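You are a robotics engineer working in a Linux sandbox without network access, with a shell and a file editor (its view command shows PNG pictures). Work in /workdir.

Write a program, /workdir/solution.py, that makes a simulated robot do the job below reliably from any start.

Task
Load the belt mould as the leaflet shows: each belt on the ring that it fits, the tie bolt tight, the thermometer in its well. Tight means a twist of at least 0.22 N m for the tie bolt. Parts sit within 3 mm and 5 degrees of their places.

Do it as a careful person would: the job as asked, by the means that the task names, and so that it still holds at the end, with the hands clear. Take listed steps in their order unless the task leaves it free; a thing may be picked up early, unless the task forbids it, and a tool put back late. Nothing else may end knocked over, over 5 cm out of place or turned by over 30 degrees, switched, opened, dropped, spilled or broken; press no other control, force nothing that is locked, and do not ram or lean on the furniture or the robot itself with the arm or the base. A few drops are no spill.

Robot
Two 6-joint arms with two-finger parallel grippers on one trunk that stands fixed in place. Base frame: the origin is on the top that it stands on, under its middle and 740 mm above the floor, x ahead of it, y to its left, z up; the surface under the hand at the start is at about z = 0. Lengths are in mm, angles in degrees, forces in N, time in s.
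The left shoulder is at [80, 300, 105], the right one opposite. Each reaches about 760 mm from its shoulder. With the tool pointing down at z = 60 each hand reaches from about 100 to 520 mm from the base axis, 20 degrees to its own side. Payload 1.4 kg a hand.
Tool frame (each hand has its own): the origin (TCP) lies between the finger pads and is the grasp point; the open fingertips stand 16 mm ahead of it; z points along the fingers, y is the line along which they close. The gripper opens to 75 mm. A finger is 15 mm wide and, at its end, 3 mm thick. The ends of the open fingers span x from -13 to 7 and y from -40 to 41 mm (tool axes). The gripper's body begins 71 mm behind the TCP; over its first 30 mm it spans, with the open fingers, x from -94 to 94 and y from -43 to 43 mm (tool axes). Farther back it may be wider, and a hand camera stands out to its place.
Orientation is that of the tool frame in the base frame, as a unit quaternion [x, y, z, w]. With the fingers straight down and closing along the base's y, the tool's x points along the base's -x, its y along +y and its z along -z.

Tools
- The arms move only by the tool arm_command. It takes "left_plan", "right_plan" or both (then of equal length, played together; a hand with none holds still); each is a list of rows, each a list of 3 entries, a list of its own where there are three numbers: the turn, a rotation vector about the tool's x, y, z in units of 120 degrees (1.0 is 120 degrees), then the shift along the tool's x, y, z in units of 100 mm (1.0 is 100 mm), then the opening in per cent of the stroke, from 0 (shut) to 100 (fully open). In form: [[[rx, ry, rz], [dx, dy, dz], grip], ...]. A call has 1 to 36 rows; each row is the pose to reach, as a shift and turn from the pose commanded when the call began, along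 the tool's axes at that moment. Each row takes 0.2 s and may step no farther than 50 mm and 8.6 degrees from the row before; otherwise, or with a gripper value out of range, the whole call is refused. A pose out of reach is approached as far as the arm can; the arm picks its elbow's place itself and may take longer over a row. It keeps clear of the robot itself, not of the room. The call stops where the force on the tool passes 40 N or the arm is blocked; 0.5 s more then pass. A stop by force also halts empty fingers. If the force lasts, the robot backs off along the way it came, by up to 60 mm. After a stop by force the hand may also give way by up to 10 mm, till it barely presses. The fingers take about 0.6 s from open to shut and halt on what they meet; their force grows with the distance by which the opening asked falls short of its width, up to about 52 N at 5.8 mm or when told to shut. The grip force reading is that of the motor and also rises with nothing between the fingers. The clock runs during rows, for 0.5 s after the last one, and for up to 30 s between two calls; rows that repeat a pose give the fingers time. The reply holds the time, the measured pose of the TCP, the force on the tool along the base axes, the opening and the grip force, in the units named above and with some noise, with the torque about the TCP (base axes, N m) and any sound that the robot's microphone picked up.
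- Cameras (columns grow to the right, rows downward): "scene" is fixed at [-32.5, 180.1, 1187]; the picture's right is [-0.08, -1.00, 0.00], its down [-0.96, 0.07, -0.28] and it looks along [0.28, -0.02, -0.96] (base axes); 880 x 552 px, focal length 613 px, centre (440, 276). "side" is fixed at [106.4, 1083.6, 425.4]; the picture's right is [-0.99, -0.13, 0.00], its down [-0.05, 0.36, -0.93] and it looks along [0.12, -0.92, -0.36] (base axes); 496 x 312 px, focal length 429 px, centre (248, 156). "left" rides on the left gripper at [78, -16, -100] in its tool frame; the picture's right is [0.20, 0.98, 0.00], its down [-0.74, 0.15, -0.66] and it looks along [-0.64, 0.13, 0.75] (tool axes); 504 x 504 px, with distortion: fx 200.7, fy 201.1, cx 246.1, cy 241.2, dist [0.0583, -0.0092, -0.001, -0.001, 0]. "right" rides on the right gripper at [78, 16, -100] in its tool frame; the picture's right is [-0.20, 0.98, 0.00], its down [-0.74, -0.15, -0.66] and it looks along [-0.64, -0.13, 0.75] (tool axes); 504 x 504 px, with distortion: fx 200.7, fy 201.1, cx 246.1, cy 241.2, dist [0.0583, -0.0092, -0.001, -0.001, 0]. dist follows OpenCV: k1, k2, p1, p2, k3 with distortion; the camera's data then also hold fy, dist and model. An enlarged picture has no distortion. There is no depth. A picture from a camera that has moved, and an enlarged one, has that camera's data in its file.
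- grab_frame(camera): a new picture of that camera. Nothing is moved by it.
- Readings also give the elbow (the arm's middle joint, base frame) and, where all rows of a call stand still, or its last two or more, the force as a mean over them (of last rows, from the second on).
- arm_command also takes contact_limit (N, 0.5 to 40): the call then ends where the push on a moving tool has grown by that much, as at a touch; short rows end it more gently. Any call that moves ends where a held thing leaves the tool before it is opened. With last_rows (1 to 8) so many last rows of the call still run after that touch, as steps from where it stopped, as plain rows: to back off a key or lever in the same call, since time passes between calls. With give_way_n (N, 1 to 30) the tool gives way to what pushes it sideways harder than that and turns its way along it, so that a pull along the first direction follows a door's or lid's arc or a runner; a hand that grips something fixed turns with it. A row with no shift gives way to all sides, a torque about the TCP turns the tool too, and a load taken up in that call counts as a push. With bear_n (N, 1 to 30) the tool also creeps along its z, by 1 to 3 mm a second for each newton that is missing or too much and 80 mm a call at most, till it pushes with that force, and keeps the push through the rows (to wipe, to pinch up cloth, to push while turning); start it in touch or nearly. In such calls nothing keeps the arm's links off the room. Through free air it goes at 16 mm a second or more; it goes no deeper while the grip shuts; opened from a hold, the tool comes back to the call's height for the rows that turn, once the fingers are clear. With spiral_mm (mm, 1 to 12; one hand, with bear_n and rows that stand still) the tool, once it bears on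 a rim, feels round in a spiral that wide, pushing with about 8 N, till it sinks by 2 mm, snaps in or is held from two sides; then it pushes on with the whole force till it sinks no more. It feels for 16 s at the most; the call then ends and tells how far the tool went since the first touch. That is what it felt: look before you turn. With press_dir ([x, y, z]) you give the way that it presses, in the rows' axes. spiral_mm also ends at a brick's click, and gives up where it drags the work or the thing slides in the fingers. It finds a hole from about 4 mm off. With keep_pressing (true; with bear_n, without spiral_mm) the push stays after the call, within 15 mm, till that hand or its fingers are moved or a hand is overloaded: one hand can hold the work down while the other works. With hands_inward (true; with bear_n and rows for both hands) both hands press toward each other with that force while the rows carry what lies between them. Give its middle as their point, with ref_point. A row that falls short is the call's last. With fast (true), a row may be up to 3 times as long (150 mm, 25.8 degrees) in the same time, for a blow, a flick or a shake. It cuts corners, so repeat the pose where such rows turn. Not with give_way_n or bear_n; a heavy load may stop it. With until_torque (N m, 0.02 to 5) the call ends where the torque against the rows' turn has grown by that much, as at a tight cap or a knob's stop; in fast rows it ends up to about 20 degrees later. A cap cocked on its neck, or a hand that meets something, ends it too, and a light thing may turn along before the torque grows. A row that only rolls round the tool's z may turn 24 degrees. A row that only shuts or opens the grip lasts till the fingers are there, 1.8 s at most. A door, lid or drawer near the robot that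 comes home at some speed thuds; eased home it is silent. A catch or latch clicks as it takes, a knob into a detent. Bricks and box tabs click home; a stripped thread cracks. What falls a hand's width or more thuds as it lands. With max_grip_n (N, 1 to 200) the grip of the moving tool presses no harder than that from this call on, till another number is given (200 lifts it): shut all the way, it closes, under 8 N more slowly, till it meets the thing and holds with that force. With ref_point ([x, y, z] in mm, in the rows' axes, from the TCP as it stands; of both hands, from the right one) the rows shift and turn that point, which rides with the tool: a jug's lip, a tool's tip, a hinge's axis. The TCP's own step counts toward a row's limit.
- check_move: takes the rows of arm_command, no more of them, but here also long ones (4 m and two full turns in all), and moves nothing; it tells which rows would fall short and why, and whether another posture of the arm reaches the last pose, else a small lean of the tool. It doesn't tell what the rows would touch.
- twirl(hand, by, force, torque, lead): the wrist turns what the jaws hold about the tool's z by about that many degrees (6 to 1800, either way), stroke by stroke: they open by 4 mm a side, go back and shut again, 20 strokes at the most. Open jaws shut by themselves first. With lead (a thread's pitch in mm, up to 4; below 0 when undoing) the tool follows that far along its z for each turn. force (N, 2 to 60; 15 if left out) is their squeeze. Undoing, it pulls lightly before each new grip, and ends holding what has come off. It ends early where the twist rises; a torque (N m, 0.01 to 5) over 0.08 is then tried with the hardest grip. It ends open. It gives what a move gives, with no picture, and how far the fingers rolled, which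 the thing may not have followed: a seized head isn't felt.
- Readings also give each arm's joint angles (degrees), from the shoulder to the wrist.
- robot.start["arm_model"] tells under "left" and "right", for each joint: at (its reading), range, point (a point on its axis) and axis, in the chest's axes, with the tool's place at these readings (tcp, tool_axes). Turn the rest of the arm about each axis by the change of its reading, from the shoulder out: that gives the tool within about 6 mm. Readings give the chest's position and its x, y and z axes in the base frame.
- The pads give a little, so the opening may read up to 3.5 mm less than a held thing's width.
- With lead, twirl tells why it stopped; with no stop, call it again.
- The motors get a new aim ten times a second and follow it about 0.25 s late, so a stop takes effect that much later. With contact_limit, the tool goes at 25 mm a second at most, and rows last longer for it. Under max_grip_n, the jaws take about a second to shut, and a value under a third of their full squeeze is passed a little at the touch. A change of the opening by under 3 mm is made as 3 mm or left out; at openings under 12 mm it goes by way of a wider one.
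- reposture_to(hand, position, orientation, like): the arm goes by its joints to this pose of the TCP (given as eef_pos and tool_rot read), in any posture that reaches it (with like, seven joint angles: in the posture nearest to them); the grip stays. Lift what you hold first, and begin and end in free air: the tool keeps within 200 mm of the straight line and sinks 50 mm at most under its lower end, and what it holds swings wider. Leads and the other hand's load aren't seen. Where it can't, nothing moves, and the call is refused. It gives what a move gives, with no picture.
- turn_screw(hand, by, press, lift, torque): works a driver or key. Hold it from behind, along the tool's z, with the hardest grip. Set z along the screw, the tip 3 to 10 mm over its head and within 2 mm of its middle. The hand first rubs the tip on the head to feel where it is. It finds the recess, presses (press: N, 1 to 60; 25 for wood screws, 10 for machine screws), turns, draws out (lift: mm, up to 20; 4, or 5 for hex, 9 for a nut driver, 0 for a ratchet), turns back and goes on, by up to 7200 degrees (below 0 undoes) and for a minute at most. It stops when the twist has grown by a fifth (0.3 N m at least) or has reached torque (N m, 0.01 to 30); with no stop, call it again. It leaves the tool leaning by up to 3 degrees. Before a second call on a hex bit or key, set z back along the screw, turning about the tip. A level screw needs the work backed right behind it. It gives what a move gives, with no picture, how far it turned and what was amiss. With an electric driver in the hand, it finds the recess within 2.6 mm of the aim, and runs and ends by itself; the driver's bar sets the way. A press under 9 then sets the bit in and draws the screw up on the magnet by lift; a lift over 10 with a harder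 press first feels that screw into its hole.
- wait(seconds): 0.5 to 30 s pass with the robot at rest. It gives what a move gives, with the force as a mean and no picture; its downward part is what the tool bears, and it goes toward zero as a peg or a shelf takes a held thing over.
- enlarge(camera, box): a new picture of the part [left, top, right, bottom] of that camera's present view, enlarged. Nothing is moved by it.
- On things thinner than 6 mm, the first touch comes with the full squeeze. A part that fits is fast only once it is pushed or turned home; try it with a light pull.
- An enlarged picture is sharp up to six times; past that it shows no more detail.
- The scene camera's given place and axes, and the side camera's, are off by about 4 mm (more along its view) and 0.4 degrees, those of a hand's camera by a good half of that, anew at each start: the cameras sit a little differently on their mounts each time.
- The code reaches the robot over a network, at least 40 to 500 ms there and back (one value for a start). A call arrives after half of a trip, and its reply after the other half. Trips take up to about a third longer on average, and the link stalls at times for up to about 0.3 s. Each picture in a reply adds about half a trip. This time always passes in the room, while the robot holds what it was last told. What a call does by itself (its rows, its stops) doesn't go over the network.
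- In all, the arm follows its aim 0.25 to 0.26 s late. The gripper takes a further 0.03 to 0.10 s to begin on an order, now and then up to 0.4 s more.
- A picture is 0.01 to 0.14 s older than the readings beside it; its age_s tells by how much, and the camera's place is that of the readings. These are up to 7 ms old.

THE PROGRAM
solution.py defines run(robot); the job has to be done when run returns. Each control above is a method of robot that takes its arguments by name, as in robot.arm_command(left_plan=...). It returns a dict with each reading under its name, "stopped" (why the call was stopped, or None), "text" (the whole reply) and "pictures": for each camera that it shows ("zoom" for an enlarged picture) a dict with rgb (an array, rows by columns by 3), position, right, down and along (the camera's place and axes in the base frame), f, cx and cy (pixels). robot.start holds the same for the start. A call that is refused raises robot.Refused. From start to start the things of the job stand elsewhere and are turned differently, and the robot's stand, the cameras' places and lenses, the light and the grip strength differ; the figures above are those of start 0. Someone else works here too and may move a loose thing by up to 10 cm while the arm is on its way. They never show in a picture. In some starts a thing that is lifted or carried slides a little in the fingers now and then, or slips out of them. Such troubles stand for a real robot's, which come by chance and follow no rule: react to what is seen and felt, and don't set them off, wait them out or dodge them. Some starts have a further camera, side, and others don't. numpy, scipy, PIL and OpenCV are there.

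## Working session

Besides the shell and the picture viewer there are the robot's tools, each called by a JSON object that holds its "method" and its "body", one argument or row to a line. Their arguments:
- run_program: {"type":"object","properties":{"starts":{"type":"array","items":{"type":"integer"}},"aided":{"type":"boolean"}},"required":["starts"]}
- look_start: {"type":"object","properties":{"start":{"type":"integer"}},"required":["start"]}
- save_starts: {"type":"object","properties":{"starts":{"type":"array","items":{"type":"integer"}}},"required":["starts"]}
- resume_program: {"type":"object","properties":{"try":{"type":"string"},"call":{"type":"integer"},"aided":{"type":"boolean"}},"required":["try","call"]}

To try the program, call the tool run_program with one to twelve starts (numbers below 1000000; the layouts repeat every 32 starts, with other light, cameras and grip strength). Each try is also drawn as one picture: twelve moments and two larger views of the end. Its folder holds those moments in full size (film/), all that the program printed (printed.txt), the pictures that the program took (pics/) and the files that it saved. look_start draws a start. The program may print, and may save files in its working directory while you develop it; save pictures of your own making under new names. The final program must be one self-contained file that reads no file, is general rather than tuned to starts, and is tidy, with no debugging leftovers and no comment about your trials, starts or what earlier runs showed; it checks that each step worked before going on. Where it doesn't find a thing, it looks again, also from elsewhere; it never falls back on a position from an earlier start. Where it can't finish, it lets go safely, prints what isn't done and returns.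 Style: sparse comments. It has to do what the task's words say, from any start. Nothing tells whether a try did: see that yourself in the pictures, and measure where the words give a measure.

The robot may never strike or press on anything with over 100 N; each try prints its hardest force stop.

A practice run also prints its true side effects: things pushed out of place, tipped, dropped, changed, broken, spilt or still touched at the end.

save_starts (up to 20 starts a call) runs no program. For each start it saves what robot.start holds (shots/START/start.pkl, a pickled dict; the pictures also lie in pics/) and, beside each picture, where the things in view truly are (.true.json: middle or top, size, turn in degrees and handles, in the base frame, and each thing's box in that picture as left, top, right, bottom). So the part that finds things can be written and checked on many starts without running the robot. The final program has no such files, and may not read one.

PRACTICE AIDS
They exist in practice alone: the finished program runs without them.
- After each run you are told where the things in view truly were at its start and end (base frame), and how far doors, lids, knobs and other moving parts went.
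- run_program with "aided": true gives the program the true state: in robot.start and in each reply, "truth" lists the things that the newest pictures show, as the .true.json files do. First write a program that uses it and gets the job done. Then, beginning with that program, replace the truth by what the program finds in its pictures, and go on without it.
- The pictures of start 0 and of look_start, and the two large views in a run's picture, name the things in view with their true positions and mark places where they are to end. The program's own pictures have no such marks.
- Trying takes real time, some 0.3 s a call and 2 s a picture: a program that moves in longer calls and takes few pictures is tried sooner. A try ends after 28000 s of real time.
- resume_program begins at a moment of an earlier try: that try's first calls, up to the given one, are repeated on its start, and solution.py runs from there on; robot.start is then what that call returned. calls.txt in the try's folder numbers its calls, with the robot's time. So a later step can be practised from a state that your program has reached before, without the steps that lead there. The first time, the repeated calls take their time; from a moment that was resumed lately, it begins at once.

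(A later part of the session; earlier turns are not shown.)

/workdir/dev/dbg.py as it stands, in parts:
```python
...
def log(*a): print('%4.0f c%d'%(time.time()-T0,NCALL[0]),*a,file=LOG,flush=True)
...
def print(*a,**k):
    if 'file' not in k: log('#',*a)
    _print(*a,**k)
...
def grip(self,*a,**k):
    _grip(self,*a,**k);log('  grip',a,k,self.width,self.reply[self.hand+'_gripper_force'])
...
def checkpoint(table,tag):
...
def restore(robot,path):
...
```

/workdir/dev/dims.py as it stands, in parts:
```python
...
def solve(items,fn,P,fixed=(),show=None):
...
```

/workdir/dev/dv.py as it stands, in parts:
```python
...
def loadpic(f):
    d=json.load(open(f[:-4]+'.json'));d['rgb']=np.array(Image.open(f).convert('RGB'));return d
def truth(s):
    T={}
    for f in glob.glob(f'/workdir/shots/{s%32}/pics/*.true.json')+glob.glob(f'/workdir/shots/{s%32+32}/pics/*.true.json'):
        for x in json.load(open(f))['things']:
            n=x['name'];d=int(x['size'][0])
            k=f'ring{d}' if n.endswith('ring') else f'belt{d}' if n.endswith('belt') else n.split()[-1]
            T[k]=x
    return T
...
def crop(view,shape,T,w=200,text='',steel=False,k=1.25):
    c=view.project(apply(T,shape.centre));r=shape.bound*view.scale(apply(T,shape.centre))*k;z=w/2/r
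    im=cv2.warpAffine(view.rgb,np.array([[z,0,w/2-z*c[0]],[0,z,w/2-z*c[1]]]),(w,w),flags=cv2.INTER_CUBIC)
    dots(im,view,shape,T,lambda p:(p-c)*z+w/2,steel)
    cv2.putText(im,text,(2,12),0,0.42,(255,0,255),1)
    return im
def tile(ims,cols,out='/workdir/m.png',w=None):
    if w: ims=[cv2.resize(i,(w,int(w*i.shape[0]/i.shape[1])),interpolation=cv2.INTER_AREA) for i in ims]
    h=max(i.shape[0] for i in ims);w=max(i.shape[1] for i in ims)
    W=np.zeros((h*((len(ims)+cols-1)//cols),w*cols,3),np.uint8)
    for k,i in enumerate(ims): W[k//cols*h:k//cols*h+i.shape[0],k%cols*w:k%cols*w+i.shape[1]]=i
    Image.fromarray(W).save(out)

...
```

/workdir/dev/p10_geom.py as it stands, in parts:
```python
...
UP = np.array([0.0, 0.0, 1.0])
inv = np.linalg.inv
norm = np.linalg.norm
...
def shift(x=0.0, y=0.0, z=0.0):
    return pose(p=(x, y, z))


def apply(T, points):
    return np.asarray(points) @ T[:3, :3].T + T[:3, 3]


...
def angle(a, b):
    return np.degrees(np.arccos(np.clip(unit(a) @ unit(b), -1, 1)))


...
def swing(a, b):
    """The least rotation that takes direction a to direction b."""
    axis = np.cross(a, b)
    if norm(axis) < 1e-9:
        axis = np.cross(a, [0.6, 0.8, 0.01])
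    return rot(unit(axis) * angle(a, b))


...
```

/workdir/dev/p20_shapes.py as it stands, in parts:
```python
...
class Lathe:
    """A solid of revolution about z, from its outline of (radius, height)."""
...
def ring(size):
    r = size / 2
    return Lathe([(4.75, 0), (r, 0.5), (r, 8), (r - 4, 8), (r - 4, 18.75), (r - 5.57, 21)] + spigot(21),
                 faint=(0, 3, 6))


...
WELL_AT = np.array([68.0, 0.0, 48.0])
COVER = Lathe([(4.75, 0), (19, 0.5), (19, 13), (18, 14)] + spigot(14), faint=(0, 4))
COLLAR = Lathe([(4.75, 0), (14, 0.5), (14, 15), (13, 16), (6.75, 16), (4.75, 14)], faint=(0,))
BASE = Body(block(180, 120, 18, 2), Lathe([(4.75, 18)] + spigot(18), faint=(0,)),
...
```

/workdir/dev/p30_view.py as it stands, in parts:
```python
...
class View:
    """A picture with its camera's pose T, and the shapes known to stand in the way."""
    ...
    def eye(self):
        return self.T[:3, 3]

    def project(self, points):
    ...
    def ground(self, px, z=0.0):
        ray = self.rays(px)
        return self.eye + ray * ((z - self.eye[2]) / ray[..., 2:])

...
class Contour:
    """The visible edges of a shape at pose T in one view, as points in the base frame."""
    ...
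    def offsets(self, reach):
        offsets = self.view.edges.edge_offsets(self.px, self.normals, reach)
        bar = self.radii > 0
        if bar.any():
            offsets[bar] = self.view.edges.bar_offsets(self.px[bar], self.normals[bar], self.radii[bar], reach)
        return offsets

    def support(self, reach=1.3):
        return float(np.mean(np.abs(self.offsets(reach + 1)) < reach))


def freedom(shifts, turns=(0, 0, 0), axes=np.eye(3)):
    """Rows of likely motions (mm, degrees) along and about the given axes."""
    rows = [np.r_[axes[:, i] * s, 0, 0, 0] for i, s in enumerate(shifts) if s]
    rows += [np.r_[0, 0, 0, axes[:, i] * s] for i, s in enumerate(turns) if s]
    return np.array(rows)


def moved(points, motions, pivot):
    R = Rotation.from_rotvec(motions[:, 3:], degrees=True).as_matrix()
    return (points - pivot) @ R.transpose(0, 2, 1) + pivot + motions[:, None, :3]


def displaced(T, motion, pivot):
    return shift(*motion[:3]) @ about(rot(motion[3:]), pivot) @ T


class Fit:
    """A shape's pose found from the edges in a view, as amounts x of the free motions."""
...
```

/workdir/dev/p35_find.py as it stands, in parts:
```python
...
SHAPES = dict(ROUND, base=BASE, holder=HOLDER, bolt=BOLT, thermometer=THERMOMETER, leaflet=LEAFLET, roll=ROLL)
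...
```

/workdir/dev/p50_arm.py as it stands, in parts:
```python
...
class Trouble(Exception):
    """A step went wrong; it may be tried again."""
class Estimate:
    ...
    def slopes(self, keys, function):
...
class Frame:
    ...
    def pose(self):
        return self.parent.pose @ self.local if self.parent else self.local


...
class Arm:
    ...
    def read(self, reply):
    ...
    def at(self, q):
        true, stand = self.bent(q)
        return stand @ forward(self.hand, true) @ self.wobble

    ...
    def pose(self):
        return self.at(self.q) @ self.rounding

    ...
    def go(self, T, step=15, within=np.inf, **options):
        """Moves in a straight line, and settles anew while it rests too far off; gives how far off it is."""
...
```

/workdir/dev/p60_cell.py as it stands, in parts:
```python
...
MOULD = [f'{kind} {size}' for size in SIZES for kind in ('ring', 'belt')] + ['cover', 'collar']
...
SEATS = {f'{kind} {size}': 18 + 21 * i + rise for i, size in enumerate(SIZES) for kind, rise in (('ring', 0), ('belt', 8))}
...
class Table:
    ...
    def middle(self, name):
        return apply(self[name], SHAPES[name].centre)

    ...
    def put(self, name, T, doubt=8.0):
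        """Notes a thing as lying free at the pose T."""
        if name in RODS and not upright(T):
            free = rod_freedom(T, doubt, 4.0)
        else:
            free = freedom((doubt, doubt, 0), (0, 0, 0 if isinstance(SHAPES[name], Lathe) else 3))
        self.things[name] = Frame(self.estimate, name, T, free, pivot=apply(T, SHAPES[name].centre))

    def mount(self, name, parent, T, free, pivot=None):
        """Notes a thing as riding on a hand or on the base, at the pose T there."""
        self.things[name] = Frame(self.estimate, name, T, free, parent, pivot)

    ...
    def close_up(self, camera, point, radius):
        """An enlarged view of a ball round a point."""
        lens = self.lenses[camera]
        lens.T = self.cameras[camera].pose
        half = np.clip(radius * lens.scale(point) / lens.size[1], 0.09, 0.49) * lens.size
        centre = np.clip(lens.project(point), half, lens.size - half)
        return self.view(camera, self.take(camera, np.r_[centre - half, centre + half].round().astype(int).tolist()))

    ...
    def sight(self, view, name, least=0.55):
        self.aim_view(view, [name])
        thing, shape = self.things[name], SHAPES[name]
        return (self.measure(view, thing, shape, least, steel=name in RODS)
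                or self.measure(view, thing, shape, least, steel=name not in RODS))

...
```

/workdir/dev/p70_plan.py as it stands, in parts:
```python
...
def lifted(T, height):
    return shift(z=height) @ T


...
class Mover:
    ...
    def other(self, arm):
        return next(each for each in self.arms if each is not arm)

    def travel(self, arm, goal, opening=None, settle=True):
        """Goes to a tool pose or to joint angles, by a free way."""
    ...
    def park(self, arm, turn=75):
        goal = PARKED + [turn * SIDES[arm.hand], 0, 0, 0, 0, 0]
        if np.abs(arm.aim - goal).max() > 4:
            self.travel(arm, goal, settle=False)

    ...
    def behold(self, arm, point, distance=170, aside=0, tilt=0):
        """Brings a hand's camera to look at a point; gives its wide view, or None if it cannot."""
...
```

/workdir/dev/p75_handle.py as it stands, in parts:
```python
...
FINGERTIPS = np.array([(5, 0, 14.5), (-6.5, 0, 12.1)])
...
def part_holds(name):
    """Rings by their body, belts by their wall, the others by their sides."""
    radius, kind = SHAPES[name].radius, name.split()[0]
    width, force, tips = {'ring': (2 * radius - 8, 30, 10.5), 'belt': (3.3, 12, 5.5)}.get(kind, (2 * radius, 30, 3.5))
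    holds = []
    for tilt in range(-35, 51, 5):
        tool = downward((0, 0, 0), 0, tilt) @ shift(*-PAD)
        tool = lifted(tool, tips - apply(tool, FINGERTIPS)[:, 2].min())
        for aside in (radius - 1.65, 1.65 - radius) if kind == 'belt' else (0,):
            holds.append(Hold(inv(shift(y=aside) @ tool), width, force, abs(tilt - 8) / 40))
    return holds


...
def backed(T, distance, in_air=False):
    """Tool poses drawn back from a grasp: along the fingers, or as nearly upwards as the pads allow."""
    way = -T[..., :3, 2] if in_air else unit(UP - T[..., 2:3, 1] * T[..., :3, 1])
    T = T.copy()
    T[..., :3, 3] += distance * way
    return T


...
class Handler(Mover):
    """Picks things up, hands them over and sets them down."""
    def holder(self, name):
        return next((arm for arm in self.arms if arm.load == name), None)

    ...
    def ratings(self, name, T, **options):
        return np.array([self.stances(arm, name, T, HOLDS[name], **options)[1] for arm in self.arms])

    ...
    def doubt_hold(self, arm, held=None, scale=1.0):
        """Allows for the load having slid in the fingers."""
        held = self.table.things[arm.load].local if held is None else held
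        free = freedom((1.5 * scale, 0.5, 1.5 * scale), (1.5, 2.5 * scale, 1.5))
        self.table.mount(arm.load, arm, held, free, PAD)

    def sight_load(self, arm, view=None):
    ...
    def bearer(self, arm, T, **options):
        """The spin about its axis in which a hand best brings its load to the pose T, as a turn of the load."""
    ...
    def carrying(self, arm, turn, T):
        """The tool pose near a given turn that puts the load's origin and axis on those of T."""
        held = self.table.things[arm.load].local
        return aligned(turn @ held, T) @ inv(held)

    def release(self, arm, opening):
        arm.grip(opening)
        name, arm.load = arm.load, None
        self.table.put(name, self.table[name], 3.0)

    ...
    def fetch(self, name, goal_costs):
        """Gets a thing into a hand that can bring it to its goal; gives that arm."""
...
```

View /workdir/m.png

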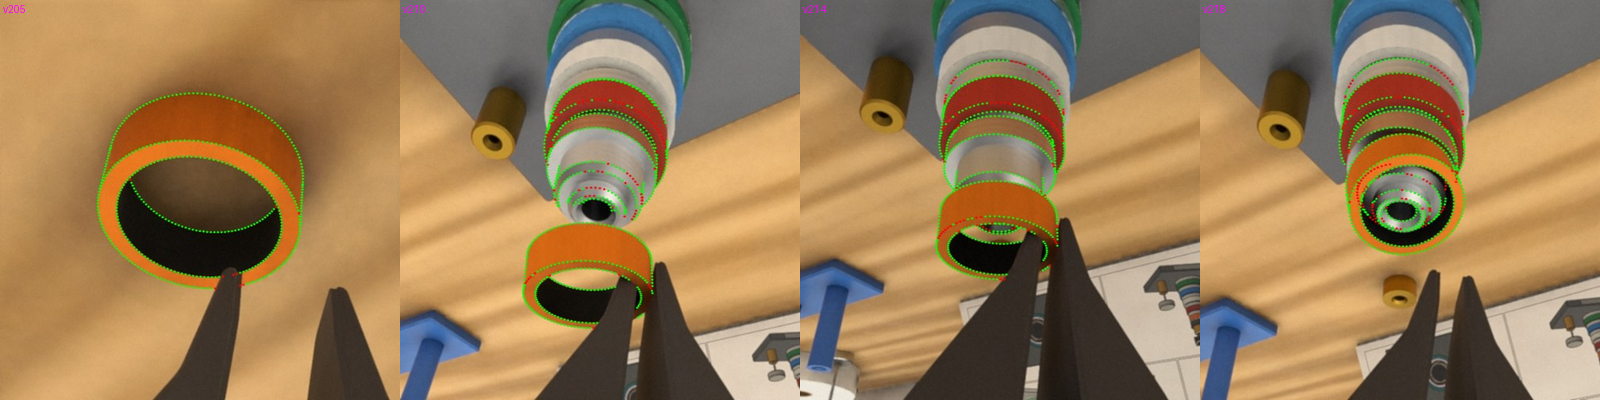

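```bash
cd /workdir && sed -i "s/'belt': (3.3, 12, 5.5)/'belt': (4, 12, 7.5)/" dev/p75_handle.py && cat > dev/p80_job.py <<'E'


# ---------------------------------------------------------------- stacking the mould

class Stacker(Handler):
    """Puts rings, belts, cover and collar on the base."""

    def seat(self, name):
        """Where a part belongs: on the axis of the part that it slips over."""
        below = ['base'] + [other for other in MOULD[:MOULD.index(name)] if not other.startswith('belt')]
        return shift(*self.table[below[-1]][:2, 3], SEATS[name])

    def see_mould(self, arm, name):
        """Looks at the top of the mould, where the named part belongs; gives the view."""
        below = (['base'] + MOULD[:MOULD.index(name)])[-3:]
        for radius in (65, 150)[len(below) == 1:]:
            view = self.table.close_up(arm.hand, self.seat(name)[:3, 3] + 10 * UP, radius)
            if sum(bool(self.table.sight(view, other)) for other in below):
                return view
        raise Trouble('the mould is not where it had been seen')

    def stack(self, name):
        table, belt = self.table, name.startswith('belt')
        touch = 13 if belt else 5
        way = dict(backs=(8 * belt, touch + 25), but=['base', 'ring' + name[4:]])
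        arm = self.holder(name) or self.fetch(name, self.ratings(name, self.seat(name), **way))
        turn = self.bearer(arm, self.seat(name), **way)

        def over(height):
            return self.carrying(arm, turn, lifted(self.seat(name), height))

        self.travel(arm, over(touch + 22))
        for step in range(5):
            self.sight_load(arm, self.see_mould(arm, name))
            if step and norm((table[name] - self.seat(name))[:2, 3]) < 0.8 + 0.2 * step:
                break
            arm.go(over(touch + 4), 8, 1.2)
        # A belt is let go when the finger inside it is about to meet its ring.
        lowest = 14 + SEATS[name] - apply(over(0), FINGERTIPS)[:, 2].min() if belt else -0.5
        arm.go(over(lowest), 3, 2.0, shake=1.2, shaking=0.8, free=False)
        self.release(arm, arm.width + 4 if belt else arm.hold.opening)
        for _ in range(4):
            arm.go(lifted(arm.at(arm.aim), 28), 6)
            if self.seated(arm, name):
                return
            if not belt or norm((table[name] - self.seat(name))[:2, 3]) > 8:
                break
            self.press_belt(arm, name)
        table.put(name, table[name], 3.0)
        raise Trouble(f'{name} does not sit in its place')

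    def press_belt(self, arm, name):
        """Pushes a belt that hangs on its ring down with both fingertips."""
        T = arm.at(arm.aim)
        T = pose(swing(T[:3, 1], T[:3, 1] * [1, 1, 0]) @ T[:3, :3])
        tips = apply(T, FINGERTIPS)
        T[:3, 3] = self.seat(name)[:3, 3] + 12 * UP - [*tips.mean(0)[:2], tips[:, 2].min()]
        arm.go(lifted(T, 16), 8, 1.0, opening=2 * SHAPES[name].radius - 7)
        arm.go(lifted(T, -0.5), 2, 2.0, shake=1.2, shaking=0.8, free=False)

    def seated(self, arm, name):
        """Looks whether a part sits in its place, and if so notes it as part of the mould."""
        table = self.table
        base = table.things['base']
        for scale in (1, 2.5):
            table.mount(name, base, inv(base.pose) @ self.seat(name), scale * freedom((1.5, 1.5, 3), (4, 4, 0)))
            if table.sight(self.see_mould(arm, name), name):
                break
        else:
            del table.things[name]
            raise Trouble(f'{name} is not seen in its place')
        off, lean = (table[name] - self.seat(name))[:3, 3], angle(table[name][:3, 2], UP)
        print(name, arm.hand, 'off', off.round(1), round(lean, 1))
        if norm(off) > 2.2 or lean > 3.5:
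            return False
        table.mount(name, base, inv(base.pose) @ shift(*off[:2] / 2) @ self.seat(name), freedom((0.4, 0.4, 0.2)))
        return True
E
cat > dev/p85_rods.py <<'E'


# ---------------------------------------------------------------- bolt and thermometer

# What each goes into, the mouth of its hole there, and how far the hand takes it in.
HOLES = {'bolt': ('collar', 16 * UP, 95), 'thermometer': ('base', WELL_AT, 35)}


class Loader(Stacker):
    """Puts the bolt and the thermometer into their holes."""

    def mouth(self, name):
        part, place, _ = HOLES[name]
        return shift(*apply(self.table[part], place))

    def watch(self, name, camera):
        """Looks at a rod and the mould together; tells whether both were seen."""
        table, shape = self.table, SHAPES[name]
        view = table.close_up(camera, (table.middle(name) + self.mouth(name)[:3, 3]) / 2, shape.bound + 45)
        marks = MOULD[-4:] if name == 'bolt' else ['base'] + MOULD[:4]
        return sum(bool(table.sight(view, mark)) for mark in marks) and bool(table.sight(view, name))

    def stray(self, name):
        """How far the tip of a rod is beside its hole, and how unsure that is."""
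        table = self.table

        def offset():
            return (table[name] - self.mouth(name))[:2, 3]

        H = table.estimate.slopes(table.things[name].keys + table.things[HOLES[name][0]].keys, offset)
        return norm(offset()), np.sqrt(np.linalg.eigvalsh(H @ table.estimate.P @ H.T)[-1])

    def line_up(self, arm, name, over):
        """Brings the tip just over its hole, while the other hand looks on from one side and another."""
        watcher = self.other(arm)
        for step, aside in enumerate((-40, 40, 0, -40, 40, 0)):
            point = self.mouth(name)[:3, 3] + SHAPES[name].bound / 2 * UP
            if not step or self.stray(name)[1] > 0.6:
                self.behold(watcher, point, SHAPES[name].bound + 130, aside, 50)
            seen = [camera for camera in self.table.cameras if self.watch(name, camera)]
            off, unsure = self.stray(name)
            print(name, 'seen by', seen, round(off, 1), round(unsure, 2))
            if not seen:
                self.sight_load(arm)
            elif step and off < 1.0 + 0.2 * step and unsure < 0.5 + 0.15 * step:
                return
            arm.go(over(7), 8, 1.2)
        raise Trouble(f'{name} does not come over its hole')

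    def insert(self, name):
        table, depth = self.table, HOLES[name][2]
        way = dict(backs=(0, depth / 2, depth + 25))
        goal = lifted(self.mouth(name), -depth)
        arm = self.holder(name) or self.fetch(name, self.ratings(name, goal, **way))
        self.park(self.other(arm))
        turn = self.bearer(arm, goal, **way)

        def over(height):
            return self.carrying(arm, turn, lifted(self.mouth(name), height))

        self.travel(arm, over(25))
        self.sight_load(arm)
        self.line_up(arm, name, over)
        # In a light grip the rod follows its hole, or slides back if it misses.
        arm.grip(0, max_grip_n=5)
        for height in (-18, -depth / 2 - 9, -depth):
            arm.go(over(height), 4, shake=1.0, shaking=0.7, free=False)
            self.doubt_hold(arm, scale=2)
            seen = [camera for camera in table.cameras if self.watch(name, camera)]
            print(name, 'seen by', seen, (table[name] - self.mouth(name))[:3, 3], angle(table[name][:3, 2], UP))
            if not seen or table[name][2, 3] > self.mouth(name)[2, 3] + height + 9 or self.stray(name)[0] > 5:
                raise Trouble(f'{name} does not go into its hole')
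        self.release(arm, 52)
        arm.go(backed(arm.at(arm.aim), 55, True), 10)
E
cat > dev/e7.py <<'E'

def run(robot):
    table=restore(robot,'/workdir/runs/019_start0/ck_ring36.pkl');st=Loader(table)
    for name in MOULD[9:]+['bolt']:
        try: (st.stack if name in MOULD else st.insert)(name)
        except Trouble as e: print(e);break
        checkpoint(table,name.replace(' ',''))
E
cat >> dev/dbg.py <<'E'
_plan=Handler.plan
def plan(self,name,g):
    t=time.time();p=_plan(self,name,g);log('plan',name,'%.1fs'%(time.time()-t),'direct',np.min(g,1),'stations',len(p.stations));return p
Handler.plan=plan
E
./mk e7; grep checkpoint runs/019_start0/log.txt
```

```text
 338 c165 checkpoint ring42
 423 c181 checkpoint belt42
 543 c201 checkpoint ring36
```

{"method": "resume_program", "body": {
  "try": "019_start0",
  "call": 201
}}

```text
start 0: the program ran to its end; ended at 696 s after 45 calls; force stops 0; side effects: none; picture: runs/020_start0/film.png
truly, at the start (base frame, mm): largest mould ring middle [167.0, 234.0, 13.0], turned -67.0 degrees; uncured belt middle [151.0, 83.0, 6.0], turned -8.0 degrees; large mould ring middle [423.0, 148.0, 13.0], turned -117.0 degrees; uncured belt middle [555.0, -265.0, 6.0], turned 108.0 degrees; medium mould ring middle [320.0, 329.0, 13.0], turned -162.0 degrees; uncured belt middle [462.0, -383.0, 6.0], turned 103.0 degrees; small mould ring middle [383.0, 523.0, 13.0], turned 25.0 degrees; uncured belt middle [411.0, 18.0, 6.0], turned 110.0 degrees; smallest mould ring middle [172.0, 412.0, 13.0], turned -86.0 degrees; uncured belt middle [321.0, -124.0, 6.0], turned 156.0 degrees; mould cover middle [476.0, 253.0, 10.0], turned 76.0 degrees; thrust collar middle [486.0, -29.0, 8.0],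 turned 46.0 degrees; dial thermometer middle [606.0, -382.0, 34.0], turned -117.0 degrees; tie bolt middle [301.0, -312.0, 12.0], turned 32.0 degrees; bolt holder middle [455.0, -230.0, 45.0], turned -90.0 degrees; mould base middle [305.0, 100.0, 24.0], turned -90.0 degrees
truly, at the end (base frame, mm): largest mould ring middle [305.0, 100.0, 31.0], turned -115.0 degrees; uncured belt middle [305.0, 100.0, 32.0], turned 15.0 degrees; large mould ring middle [305.0, 99.0, 52.0], turned -140.0 degrees; uncured belt middle [305.0, 99.0, 53.0], turned 159.0 degrees; medium mould ring middle [305.0, 99.0, 73.0], turned 154.0 degrees; uncured belt middle [305.0, 99.0, 74.0], turned 164.0 degrees; small mould ring middle [305.0, 100.0, 94.0], turned -46.0 degrees; uncured belt middle [304.0, 99.0, 95.0], turned 88.0 degrees; smallest mould ring middle [305.0, 100.0, 115.0], turned 152.0 degrees; uncured belt middle [305.0, 100.0, 116.0], turned 174.0 degrees; mould cover middle [305.0, 100.0, 133.0], turned 43.0 degrees; thrust collar middle [486.0, -29.0, 8.0], turned 46.0 degrees; dial thermometer middle [606.0, -382.0, 34.0], turned -117.0 degrees; tie bolt middle [301.0, -312.0, 12.0], turned 32.0 degrees; bolt holder middle [455.0, -230.0, 45.0], turned -90.0 degrees; leaflet middle [651.0, 82.0, 133.0], turned -91.0 degrees
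belt 36 left off [ 1.  -0.3 -0.5] 0.3
cover left off [-0.  -0.   0.1] 0.4
collar was not where it had been seen
```

```bash
cd /workdir && ./lg 020 'xx' 238 | tail -22; ./vv 020 400 4 238-250
```

```text
c238 settle left 5 err [0.5 -0.5 2.3] 0.1 q [-39 10 80 78 -2 -2.] F [-0.5, 1.2, 0.4] w 50.2
c239 see left belt 42 OK sup 0.82 sh 0.47 moved [0.4 0.5 -0.7] 0.1
c239 see left ring 36 OK sup 0.98 sh 0.23 moved [0.1 0.5 0.1] 0.1
c239 see left cover OK sup 0.78 sh 1.00 moved [-0.1 0 0.1] 0.4
c239 # cover left off [-0 -0 0.1] 0.4
c239 checkpoint cover
c239 plan collar 0.0s direct [2 1.8] stations 0
c239 pick collar right axis [-0.4 0 -0.9] at [3.6 0 19.]
c242 settle right 28 err [-0.9 -0.3 1.1] 0.3 q [33 38 66 49 1 -4.] F [-1.3, -1.0, -1.0] w 40.0
c243 see right collar no sup 0.54 sh 1.00 moved [-0.1 -0.3 0.9] 0.0
c243 see right collar OK sup 0.56 sh 1.00 moved [-1.3 -1.1 1.7] 0.4
c244 settle right 2 err [0.6 0.9 -3.] 0.1 q [33 39 72 42 1 -4.] F [-1.5, -0.8, -0.6] w 40.0
c245 see right collar no sup 0.50 sh 1.00 moved [-0.8 1.1 -0.5] 0.2
c245 see right collar no sup 0.51 sh 1.00 moved [-0.5 1.3 -0.8] 0.0
c245 see right collar no sup 0.50 sh 1.00 moved [-0.8 1.1 -0.5] 0.1
c245 see right collar no sup 0.47 sh 1.00 moved [-0.1 1.6 -0.3] 0.4
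c246 see right collar OK sup 0.88 sh 1.00 moved [-0 -0 0.1] 0.0
c246 # collar was not where it had been seen
```

View /workdir/m.png

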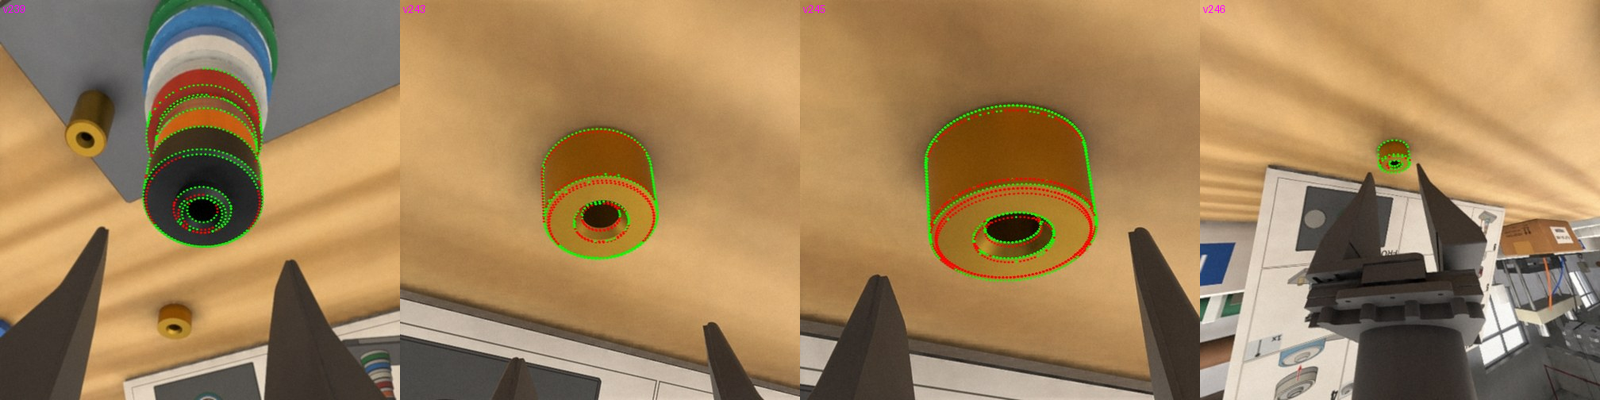

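```bash
cd /workdir && ls runs/020_start0/pics | tail -8; python - <<'E'
exec(open('dev/dv.py').read())
t=truth(0);print(t['collar'],t['cover'])
fs=sorted(glob.glob('runs/020_start0/pics/*.png'))[-3:-1]
ims=[cv2.resize(np.array(Image.open(f).convert('RGB'))[120:370,130:380],None,fx=2.6,fy=2.6,interpolation=cv2.INTER_CUBIC) for f in fs];tile(ims,2)
E
```

```text
291_zoom.json
291_zoom.png
295_zoom.json
295_zoom.png
298_zoom.json
298_zoom.png
299_right.json
299_right.png
{'name': 'thrust collar', 'centre': [486.0, -29.0, 8.0], 'size': [28.0, 28.0, 16.0], 'yaw': 46.0, 'tilt': 0, 'foot_top_z': [0.0, 16.0]} {'name': 'mould cover', 'centre': [476.0, 253.0, 10.0], 'size': [38.0, 38.0, 19.0], 'yaw': 76.0, 'tilt': 0, 'foot_top_z': [0.0, 19.0], 'box': [185, 211, 218, 242]}
```

View /workdir/m.png

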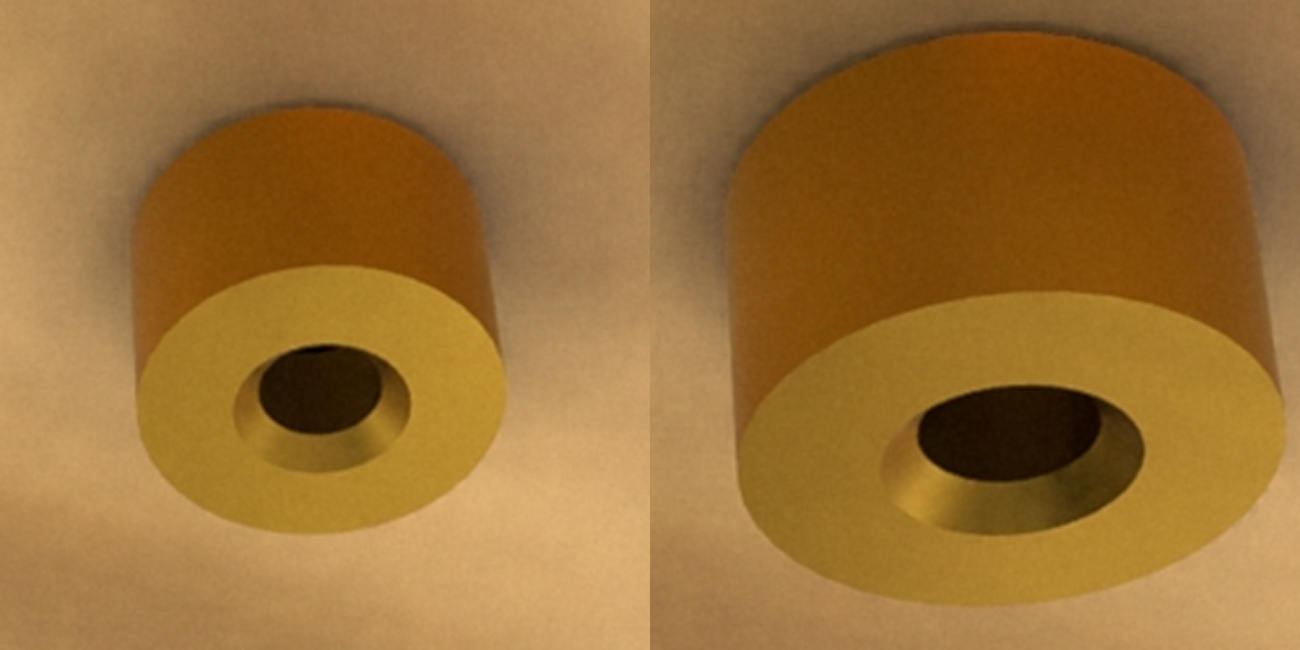

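```bash
cd /workdir && cat > dev/lf.py <<'E'
exec(open('/workdir/dev/dv.py').read())
def lathefit(make,p0,items,steel=False,iters=5):
    """items: (view,T); returns params"""
    p=np.array(p0,float);Ts=[Fit(v,make(p),T,freedom((6,6,6),(3,3,0)),steel).T for v,T in items]
    for it in range(iters):
        rows=[];rhs=[];n=len(p)
        for k,((v,_),T) in enumerate(zip(items,Ts)):
            sh=make(p);pv=v.part(apply(T,sh.centre),sh.bound+5,steel);eye=apply(inv(T),v.eye)
            step=max(5/v.scale(apply(T,sh.centre)),.6);c=Contour(pv,sh,T);off=c.offsets(6 if it<2 else 3);ok=~np.isnan(off)
            J=np.zeros((len(off),n+6*len(items)));loc=apply(inv(T),c.points)
            for i in range(n):
                q=p.copy();q[i]+=.01;d=(make(q).outline-sh.outline)/.01
                r=np.hypot(loc[:,0],loc[:,1]);dist=cdist(np.c_[r,loc[:,2]],sh.outline)
                j=dist.argmin(1);side=dist.min(1)>1e-3
                dr=cdist(r[:,None],sh.outline[:,:1])+1e-3*dist;j=np.where(side,dr.argmin(1),j)
                mv=np.c_[loc[:,:2]/r[:,None]*d[j,:1],d[j,1]*~side]
                J[:,i]=((pv.project(apply(T,loc+.01*mv))-c.px)*c.normals).sum(1)*100
            piv=apply(T,sh.centre)
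            J[:,n+6*k:n+6*k+6]=((pv.project(moved(c.points,np.eye(6)*.01,piv))-c.px)*c.normals).sum(-1).T*100
            w=1/np.sqrt(1+(off[ok]/(3 if it<2 else 1))**2);rows.append(J[ok]*w[:,None]);rhs.append(off[ok]*w)
        J=np.vstack(rows);x=np.linalg.solve(J.T@J+np.eye(J.shape[1])*.5,J.T@np.concatenate(rhs));p+=x[:n]
        Ts=[displaced(T,x[n+6*k:n+6*k+6],apply(T,make(p).centre)) for k,T in enumerate(Ts)]
    print(p,[round(Contour(v.part(apply(T,make(p).centre),make(p).bound,steel),make(p),T).support(),2) for (v,_),T in zip(items,Ts)])
    tile([crop(v,make(p),T,400,steel=steel,k=1.05) for (v,_),T in zip(items,Ts)],4)
    return p
def pics(run,pat='zoom'): return sorted(glob.glob(glob.glob(f'/workdir/runs/{run}*')[0]+f'/pics/*{pat}.png'))
def centred(f,z,shape):
    v=View(loadpic(f));return v,shift(*v.ground(v.size/2.0,z+shape.centre[2])[:2],z)
E
python - <<'E'
exec(open('/workdir/dev/lf.py').read())
fs=pics('020');print([f[-12:-9] for f in fs])
mk=lambda p:Lathe([(4.75,0),(14,p[0]),(14,16),(p[1],16),(p[2],p[3])],faint=(0,))
lathefit(mk,[0.3,6.75,4.75,13.3],[centred(f,0,COLLAR) for f in fs[-2:]])
mk=lambda p:Lathe([(4.75,0),(19,p[0]),(19,p[1]),(p[2],14),(p[3],14),(p[3],p[4]),(p[5],19),(p[6],19),(p[7],p[8])],faint=(0,4))
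lathefit(mk,[0.3,13,18,9,17.2,7.4,6.25,4.75,17],[centred(f,0,COVER) for f in fs[-8:-6]])
E
```

```text
['249', '252', '254', '260', '264', '269', '271', '274', '279', '282', '287', '291', '295', '298']
[ 0.4   6.73  4.72 13.95] [0.97, 0.98]
[ 0.28 12.78 18.08  9.1  17.19  7.42  6.24  4.83 16.85] [0.8, 0.84]
```

View /workdir/m.png

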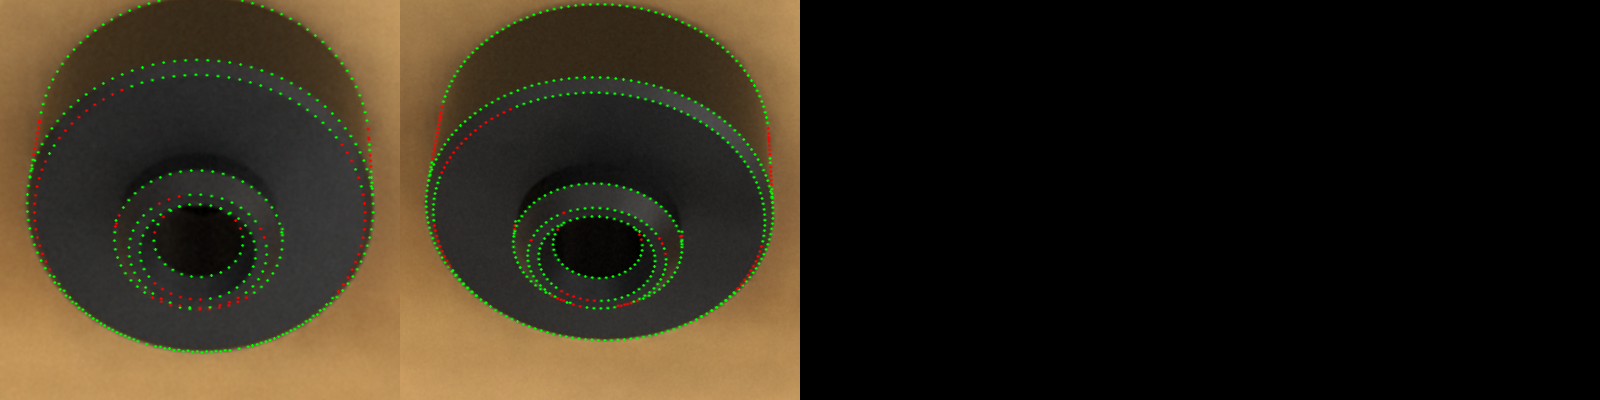

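```bash
cd /workdir && python - <<'E'
p='dev/p20_shapes.py';s=open(p).read()
s=s.replace("(14, 0.5), (14, 15), (13, 16), (6.75, 16)","(14, 0.4), (14, 16), (6.75, 16)").replace("(19, 0.5), (19, 13), (18, 14)","(19, 0.3), (19, 12.9), (18, 14)")
open(p,'w').write(s)
p='dev/p30_view.py';s=open(p).read()
s=s.replace('''    def support(self, reach=1.3):
''','''    def support(self):
        reach = np.clip(0.3 * self.view.scale(self.points[0]), 1.3, 2.2)
''')
open(p,'w').write(s)
E
cat > dev/e7.py <<'E'

def run(robot):
    table=restore(robot,'/workdir/runs/020_start0/ck_cover.pkl');st=Loader(table)
    for name in MOULD[11:]+['bolt']:
        try: (st.stack if name in MOULD else st.insert)(name)
        except Trouble as e: print(e);break
        checkpoint(table,name.replace(' ',''))
E
./mk e7
```

```text
(no output)
```

{"method": "resume_program", "body": {
  "try": "020_start0",
  "call": 239
}}

```text
start 0: the program ran to its end; ended at 854 s after 65 calls; force stops 0; side effects: mould bolt is still touched; picture: runs/021_start0/film.png
truly, at the start (base frame, mm): largest mould ring middle [167.0, 234.0, 13.0], turned -67.0 degrees; uncured belt middle [151.0, 83.0, 6.0], turned -8.0 degrees; large mould ring middle [423.0, 148.0, 13.0], turned -117.0 degrees; uncured belt middle [555.0, -265.0, 6.0], turned 108.0 degrees; medium mould ring middle [320.0, 329.0, 13.0], turned -162.0 degrees; uncured belt middle [462.0, -383.0, 6.0], turned 103.0 degrees; small mould ring middle [383.0, 523.0, 13.0], turned 25.0 degrees; uncured belt middle [411.0, 18.0, 6.0], turned 110.0 degrees; smallest mould ring middle [172.0, 412.0, 13.0], turned -86.0 degrees; uncured belt middle [321.0, -124.0, 6.0], turned 156.0 degrees; mould cover middle [476.0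, 253.0, 10.0], turned 76.0 degrees; thrust collar middle [486.0, -29.0, 8.0], turned 46.0 degrees; dial thermometer middle [606.0, -382.0, 34.0], turned -117.0 degrees; tie bolt middle [301.0, -312.0, 12.0], turned 32.0 degrees; bolt holder middle [455.0, -230.0, 45.0], turned -90.0 degrees; mould base middle [305.0, 100.0, 24.0], turned -90.0 degrees
truly, at the end (base frame, mm): largest mould ring middle [305.0, 100.0, 31.0], turned -115.0 degrees; uncured belt middle [305.0, 100.0, 32.0], turned 15.0 degrees; large mould ring middle [305.0, 99.0, 52.0], turned -140.0 degrees; uncured belt middle [305.0, 99.0, 53.0], turned 159.0 degrees; medium mould ring middle [305.0, 99.0, 73.0], turned 154.0 degrees; uncured belt middle [305.0, 99.0, 74.0], turned 164.0 degrees; small mould ring middle [305.0, 99.0, 94.0], turned -46.0 degrees; uncured belt middle [304.0, 99.0, 95.0], turned 88.0 degrees; smallest mould ring middle [305.0, 100.0, 115.0], turned 152.0 degrees; uncured belt middle [305.0, 100.0, 116.0], turned 174.0 degrees; mould cover middle [305.0, 100.0, 133.0], turned 46.0 degrees; thrust collar middle [302.0, 108.0, 148.0], turned 65.0 degrees; dial thermometer middle [606.0, -382.0, 34.0], turned -117.0 degrees; tie bolt middle [308.0, 103.0, 242.0], turned -129.0 degrees; mould base middle [305.0, 100.0, 24.0], turned -90.0 degrees; leaflet middle [651.0, 82.0, 133.0], turned -91.0 degrees
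collar right off [-0.3  0.2  0.1] 0.5
bolt seen by ['left'] 2.0 1.13
bolt seen by ['left', 'side'] 3.4 0.66
bolt seen by ['side'] 1.3 0.7
bolt seen by ['left', 'side'] [5.6 7.2 5.7] 3.4148666369899
bolt does not go into its hole
```

```bash
cd /workdir && ./lg 021 'see .* (ring|belt|group|fingers|base|holder)' 258 | tail -75; ./vv 021 380 5 262-304
```

```text
c277 see right bolt no sup 0.39 sh 0.46 moved [1 -1.7 -0.1] 0.5
c277 see right bolt OK sup 0.63 sh 0.42 moved [-0.2 0.2 -0.5] 0.6
c278 settle left 19 err [-1.2 1.4 0.2] 0.6 q [-29 -48 94 77 -9 3.] F [0.4, -0.4, -2.0] w 50.4
c280 see left cover OK sup 0.77 sh 0.57 moved [0.1 -0.1 -0.] 0.0
c280 see left collar no sup 0.12 sh 1.00 moved [0.7 0.6 0.3] 0.0
c280 see left collar no sup 0.12 sh 1.00 moved [0.6 0.4 0.5] 0.0
c280 see left bolt no sup 0.44 sh 0.86 moved [2.7 3.7 0.8] 0.2
c280 see left bolt OK sup 0.60 sh 0.83 moved [2.3 3.5 3.2] 1.1
c282 see scene cover OK sup 0.61 sh 0.56 moved [0.1 0.6 -0.] 0.0
c282 see scene collar no sup 0.18 sh 0.97 moved [-0 -0.6 0.] 0.0
c282 see scene collar no sup 0.22 sh 0.95 moved [0.2 -0.7 0.1] 0.0
c282 see scene bolt no sup 0.49 sh 0.90 moved [2 -0.4 0.5] 0.6
c282 see scene bolt no sup 0.54 sh 0.95 moved [-0.7 -0.1 -0.3] 0.3
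c283 see side cover no sup 0.25 sh 0.54 moved [-0.2 0.3 0.2] 0.0
c283 see side cover no sup 0.22 sh 0.54 moved [-0.2 0.4 0.2] 0.0
c283 see side collar no sup 0.17 sh 1.00 moved [-0.2 0.9 0.6] 0.0
c283 see side collar no sup 0.04 sh 1.00 moved [0.1 -0.2 -0.1] 0.0
c283 see side bolt no sup 0.42 sh 1.00 moved [-5.3 13.6 5.6] 0.3
c283 see side bolt no sup 0.52 sh 1.00 moved [-3.7 4.9 1.9] 0.4
c283 # bolt seen by ['left'] 2.0 1.13
c284 settle right 3 err [-0.3 -0.9 -0.3] 0.6 q [58 -11 117 -11 -0 3.] F [0.6, -0.3, -0.9] w 6.5
c285 settle right 1 err [-0.5 0 -1.] 0.6 q [58 -11 116 -11 -0 4.] F [-0.6, -0.1, -1.2] w 6.5
c286 settle left 3 err [-0.5 -0.8 -0.4] 0.3 q [-36 -48 94 77 -4 -1.] F [-1.4, -0.8, 0.1] w 50.4
c288 see left cover OK sup 0.75 sh 0.56 moved [0.1 -0 0.] 0.0
c288 see left collar no sup 0.08 sh 0.97 moved [0.6 0.4 0.4] 0.0
c288 see left collar no sup 0.05 sh 0.98 moved [0.2 0.1 0.2] 0.0
c288 see left bolt OK sup 0.55 sh 0.90 moved [0 0.2 1.1] 0.4
c290 see scene cover OK sup 0.57 sh 0.56 moved [-0.1 -0.1 -0.] 0.0
c290 see scene collar no sup 0.22 sh 0.89 moved [0.1 -0.5 0.1] 0.0
c290 see scene collar no sup 0.23 sh 0.88 moved [0 0 -0.] 0.0
c290 see scene bolt no sup 0.37 sh 0.97 moved [-1.8 0.3 -0.5] 0.4
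c290 see scene bolt no sup 0.45 sh 0.96 moved [-1.2 0.3 -0.4] 0.3
c291 see side cover no sup 0.20 sh 0.54 moved [-0.2 0.1 -0.1] 0.0
c291 see side cover no sup 0.24 sh 0.54 moved [-0.2 0.4 0.2] 0.0
c291 see side collar no sup 0.09 sh 1.00 moved [-0.1 0.4 0.3] 0.0
c291 see side collar no sup 0.07 sh 1.00 moved [0.1 -0.1 -0.1] 0.0
c291 see side bolt OK sup 0.63 sh 0.78 moved [-2.5 0.9 0.1] 0.3
c291 # bolt seen by ['left', 'side'] 3.4 0.66
c292 settle right 1 err [-0.1 -0.7 0.5] 0.3 q [58 -11 117 -12 -0 3.] F [0.5, -0.3, -0.3] w 6.5
c293 settle left 3 err [0.1 -0.5 0.1] 0.1 q [-33 -48 94 77 -6 1.] F [-0.2, 0.7, -1.1] w 50.4
c295 see left cover OK sup 0.73 sh 0.56 moved [-0.1 -0.2 -0.] 0.0
c295 see left collar no sup 0.09 sh 1.00 moved [0.4 0.6 -0.1] 0.0
c295 see left collar no sup 0.08 sh 0.98 moved [0.4 0.3 0.3] 0.0
c295 see left bolt no sup 0.52 sh 0.91 moved [-0.3 -0.3 0.2] 0.3
c295 see left bolt no sup 0.55 sh 0.92 moved [-0.2 -0.2 -0.2] 0.1
c297 see scene cover OK sup 0.58 sh 0.56 moved [-0 -0.3 -0.] 0.0
c297 see scene collar no sup 0.20 sh 0.87 moved [-0.1 -0.2 -0.] 0.0
c297 see scene collar no sup 0.25 sh 0.87 moved [0.1 -0 0.] 0.0
c297 see scene bolt no sup 0.48 sh 0.94 moved [-0.8 -0.9 -0.2] 0.3
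c297 see scene bolt no sup 0.53 sh 0.92 moved [0.2 -1.3 0.2] 0.2
c298 see side cover no sup 0.23 sh 0.54 moved [-0.2 0.1 -0.1] 0.0
c298 see side cover no sup 0.21 sh 0.54 moved [-0.1 0.1 -0.2] 0.0
c298 see side collar no sup 0.09 sh 1.00 moved [0 0 0.1] 0.0
c298 see side collar no sup 0.06 sh 1.00 moved [0 -0 -0.1] 0.0
c298 see side bolt OK sup 0.57 sh 0.78 moved [-0.1 0.2 0.1] 0.2
c298 # bolt seen by ['side'] 1.3 0.7
c299 grip (0,) {'max_grip_n': 5} 6.5 43.9
c300 settle right 7 err [0.5 1.3 22.1] 3.7 q [58 -11 122 -20 -0 3.] F [-0.3, -0.4, 1.0] w 6.5
c301 see left cover OK sup 0.78 sh 0.56 moved [-0 0 -0.2] 0.0
c301 see left collar no sup 0.10 sh 0.97 moved [0.1 -0 0.2] 0.0
c301 see left collar no sup 0.06 sh 0.97 moved [0 0.1 0.] 0.0
c301 see left bolt OK sup 0.59 sh 0.93 moved [0.3 -0.2 1.] 0.8
c303 see scene cover no sup 0.52 sh 0.56 moved [0 -0.2 0.] 0.0
c303 see scene cover no sup 0.52 sh 0.55 moved [-0 -0.2 -0.] 0.0
c303 see scene collar no sup 0.22 sh 0.93 moved [-0.2 0.9 -0.1] 0.0
c303 see scene collar no sup 0.27 sh 0.93 moved [-0.2 0.9 -0.1] 0.0
c303 see scene bolt no sup 0.43 sh 0.96 moved [-0.3 -0 -0.1] 0.4
c303 see scene bolt no sup 0.53 sh 0.91 moved [1.7 -0.7 0.5] 0.7
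c304 see side cover no sup 0.21 sh 0.54 moved [-0.3 0.2 -0.1] 0.0
c304 see side cover no sup 0.21 sh 0.54 moved [-0.1 0 -0.1] 0.0
c304 see side collar no sup 0.09 sh 1.00 moved [0 0.1 0.2] 0.0
c304 see side collar no sup 0.06 sh 1.00 moved [0 0.1 0.1] 0.0
c304 see side bolt OK sup 0.58 sh 0.78 moved [0.3 0.1 0.1] 0.1
c304 # bolt seen by ['left', 'side'] [5.6 7.2 5.7] 3.4148666369899
c304 # bolt does not go into its hole
```

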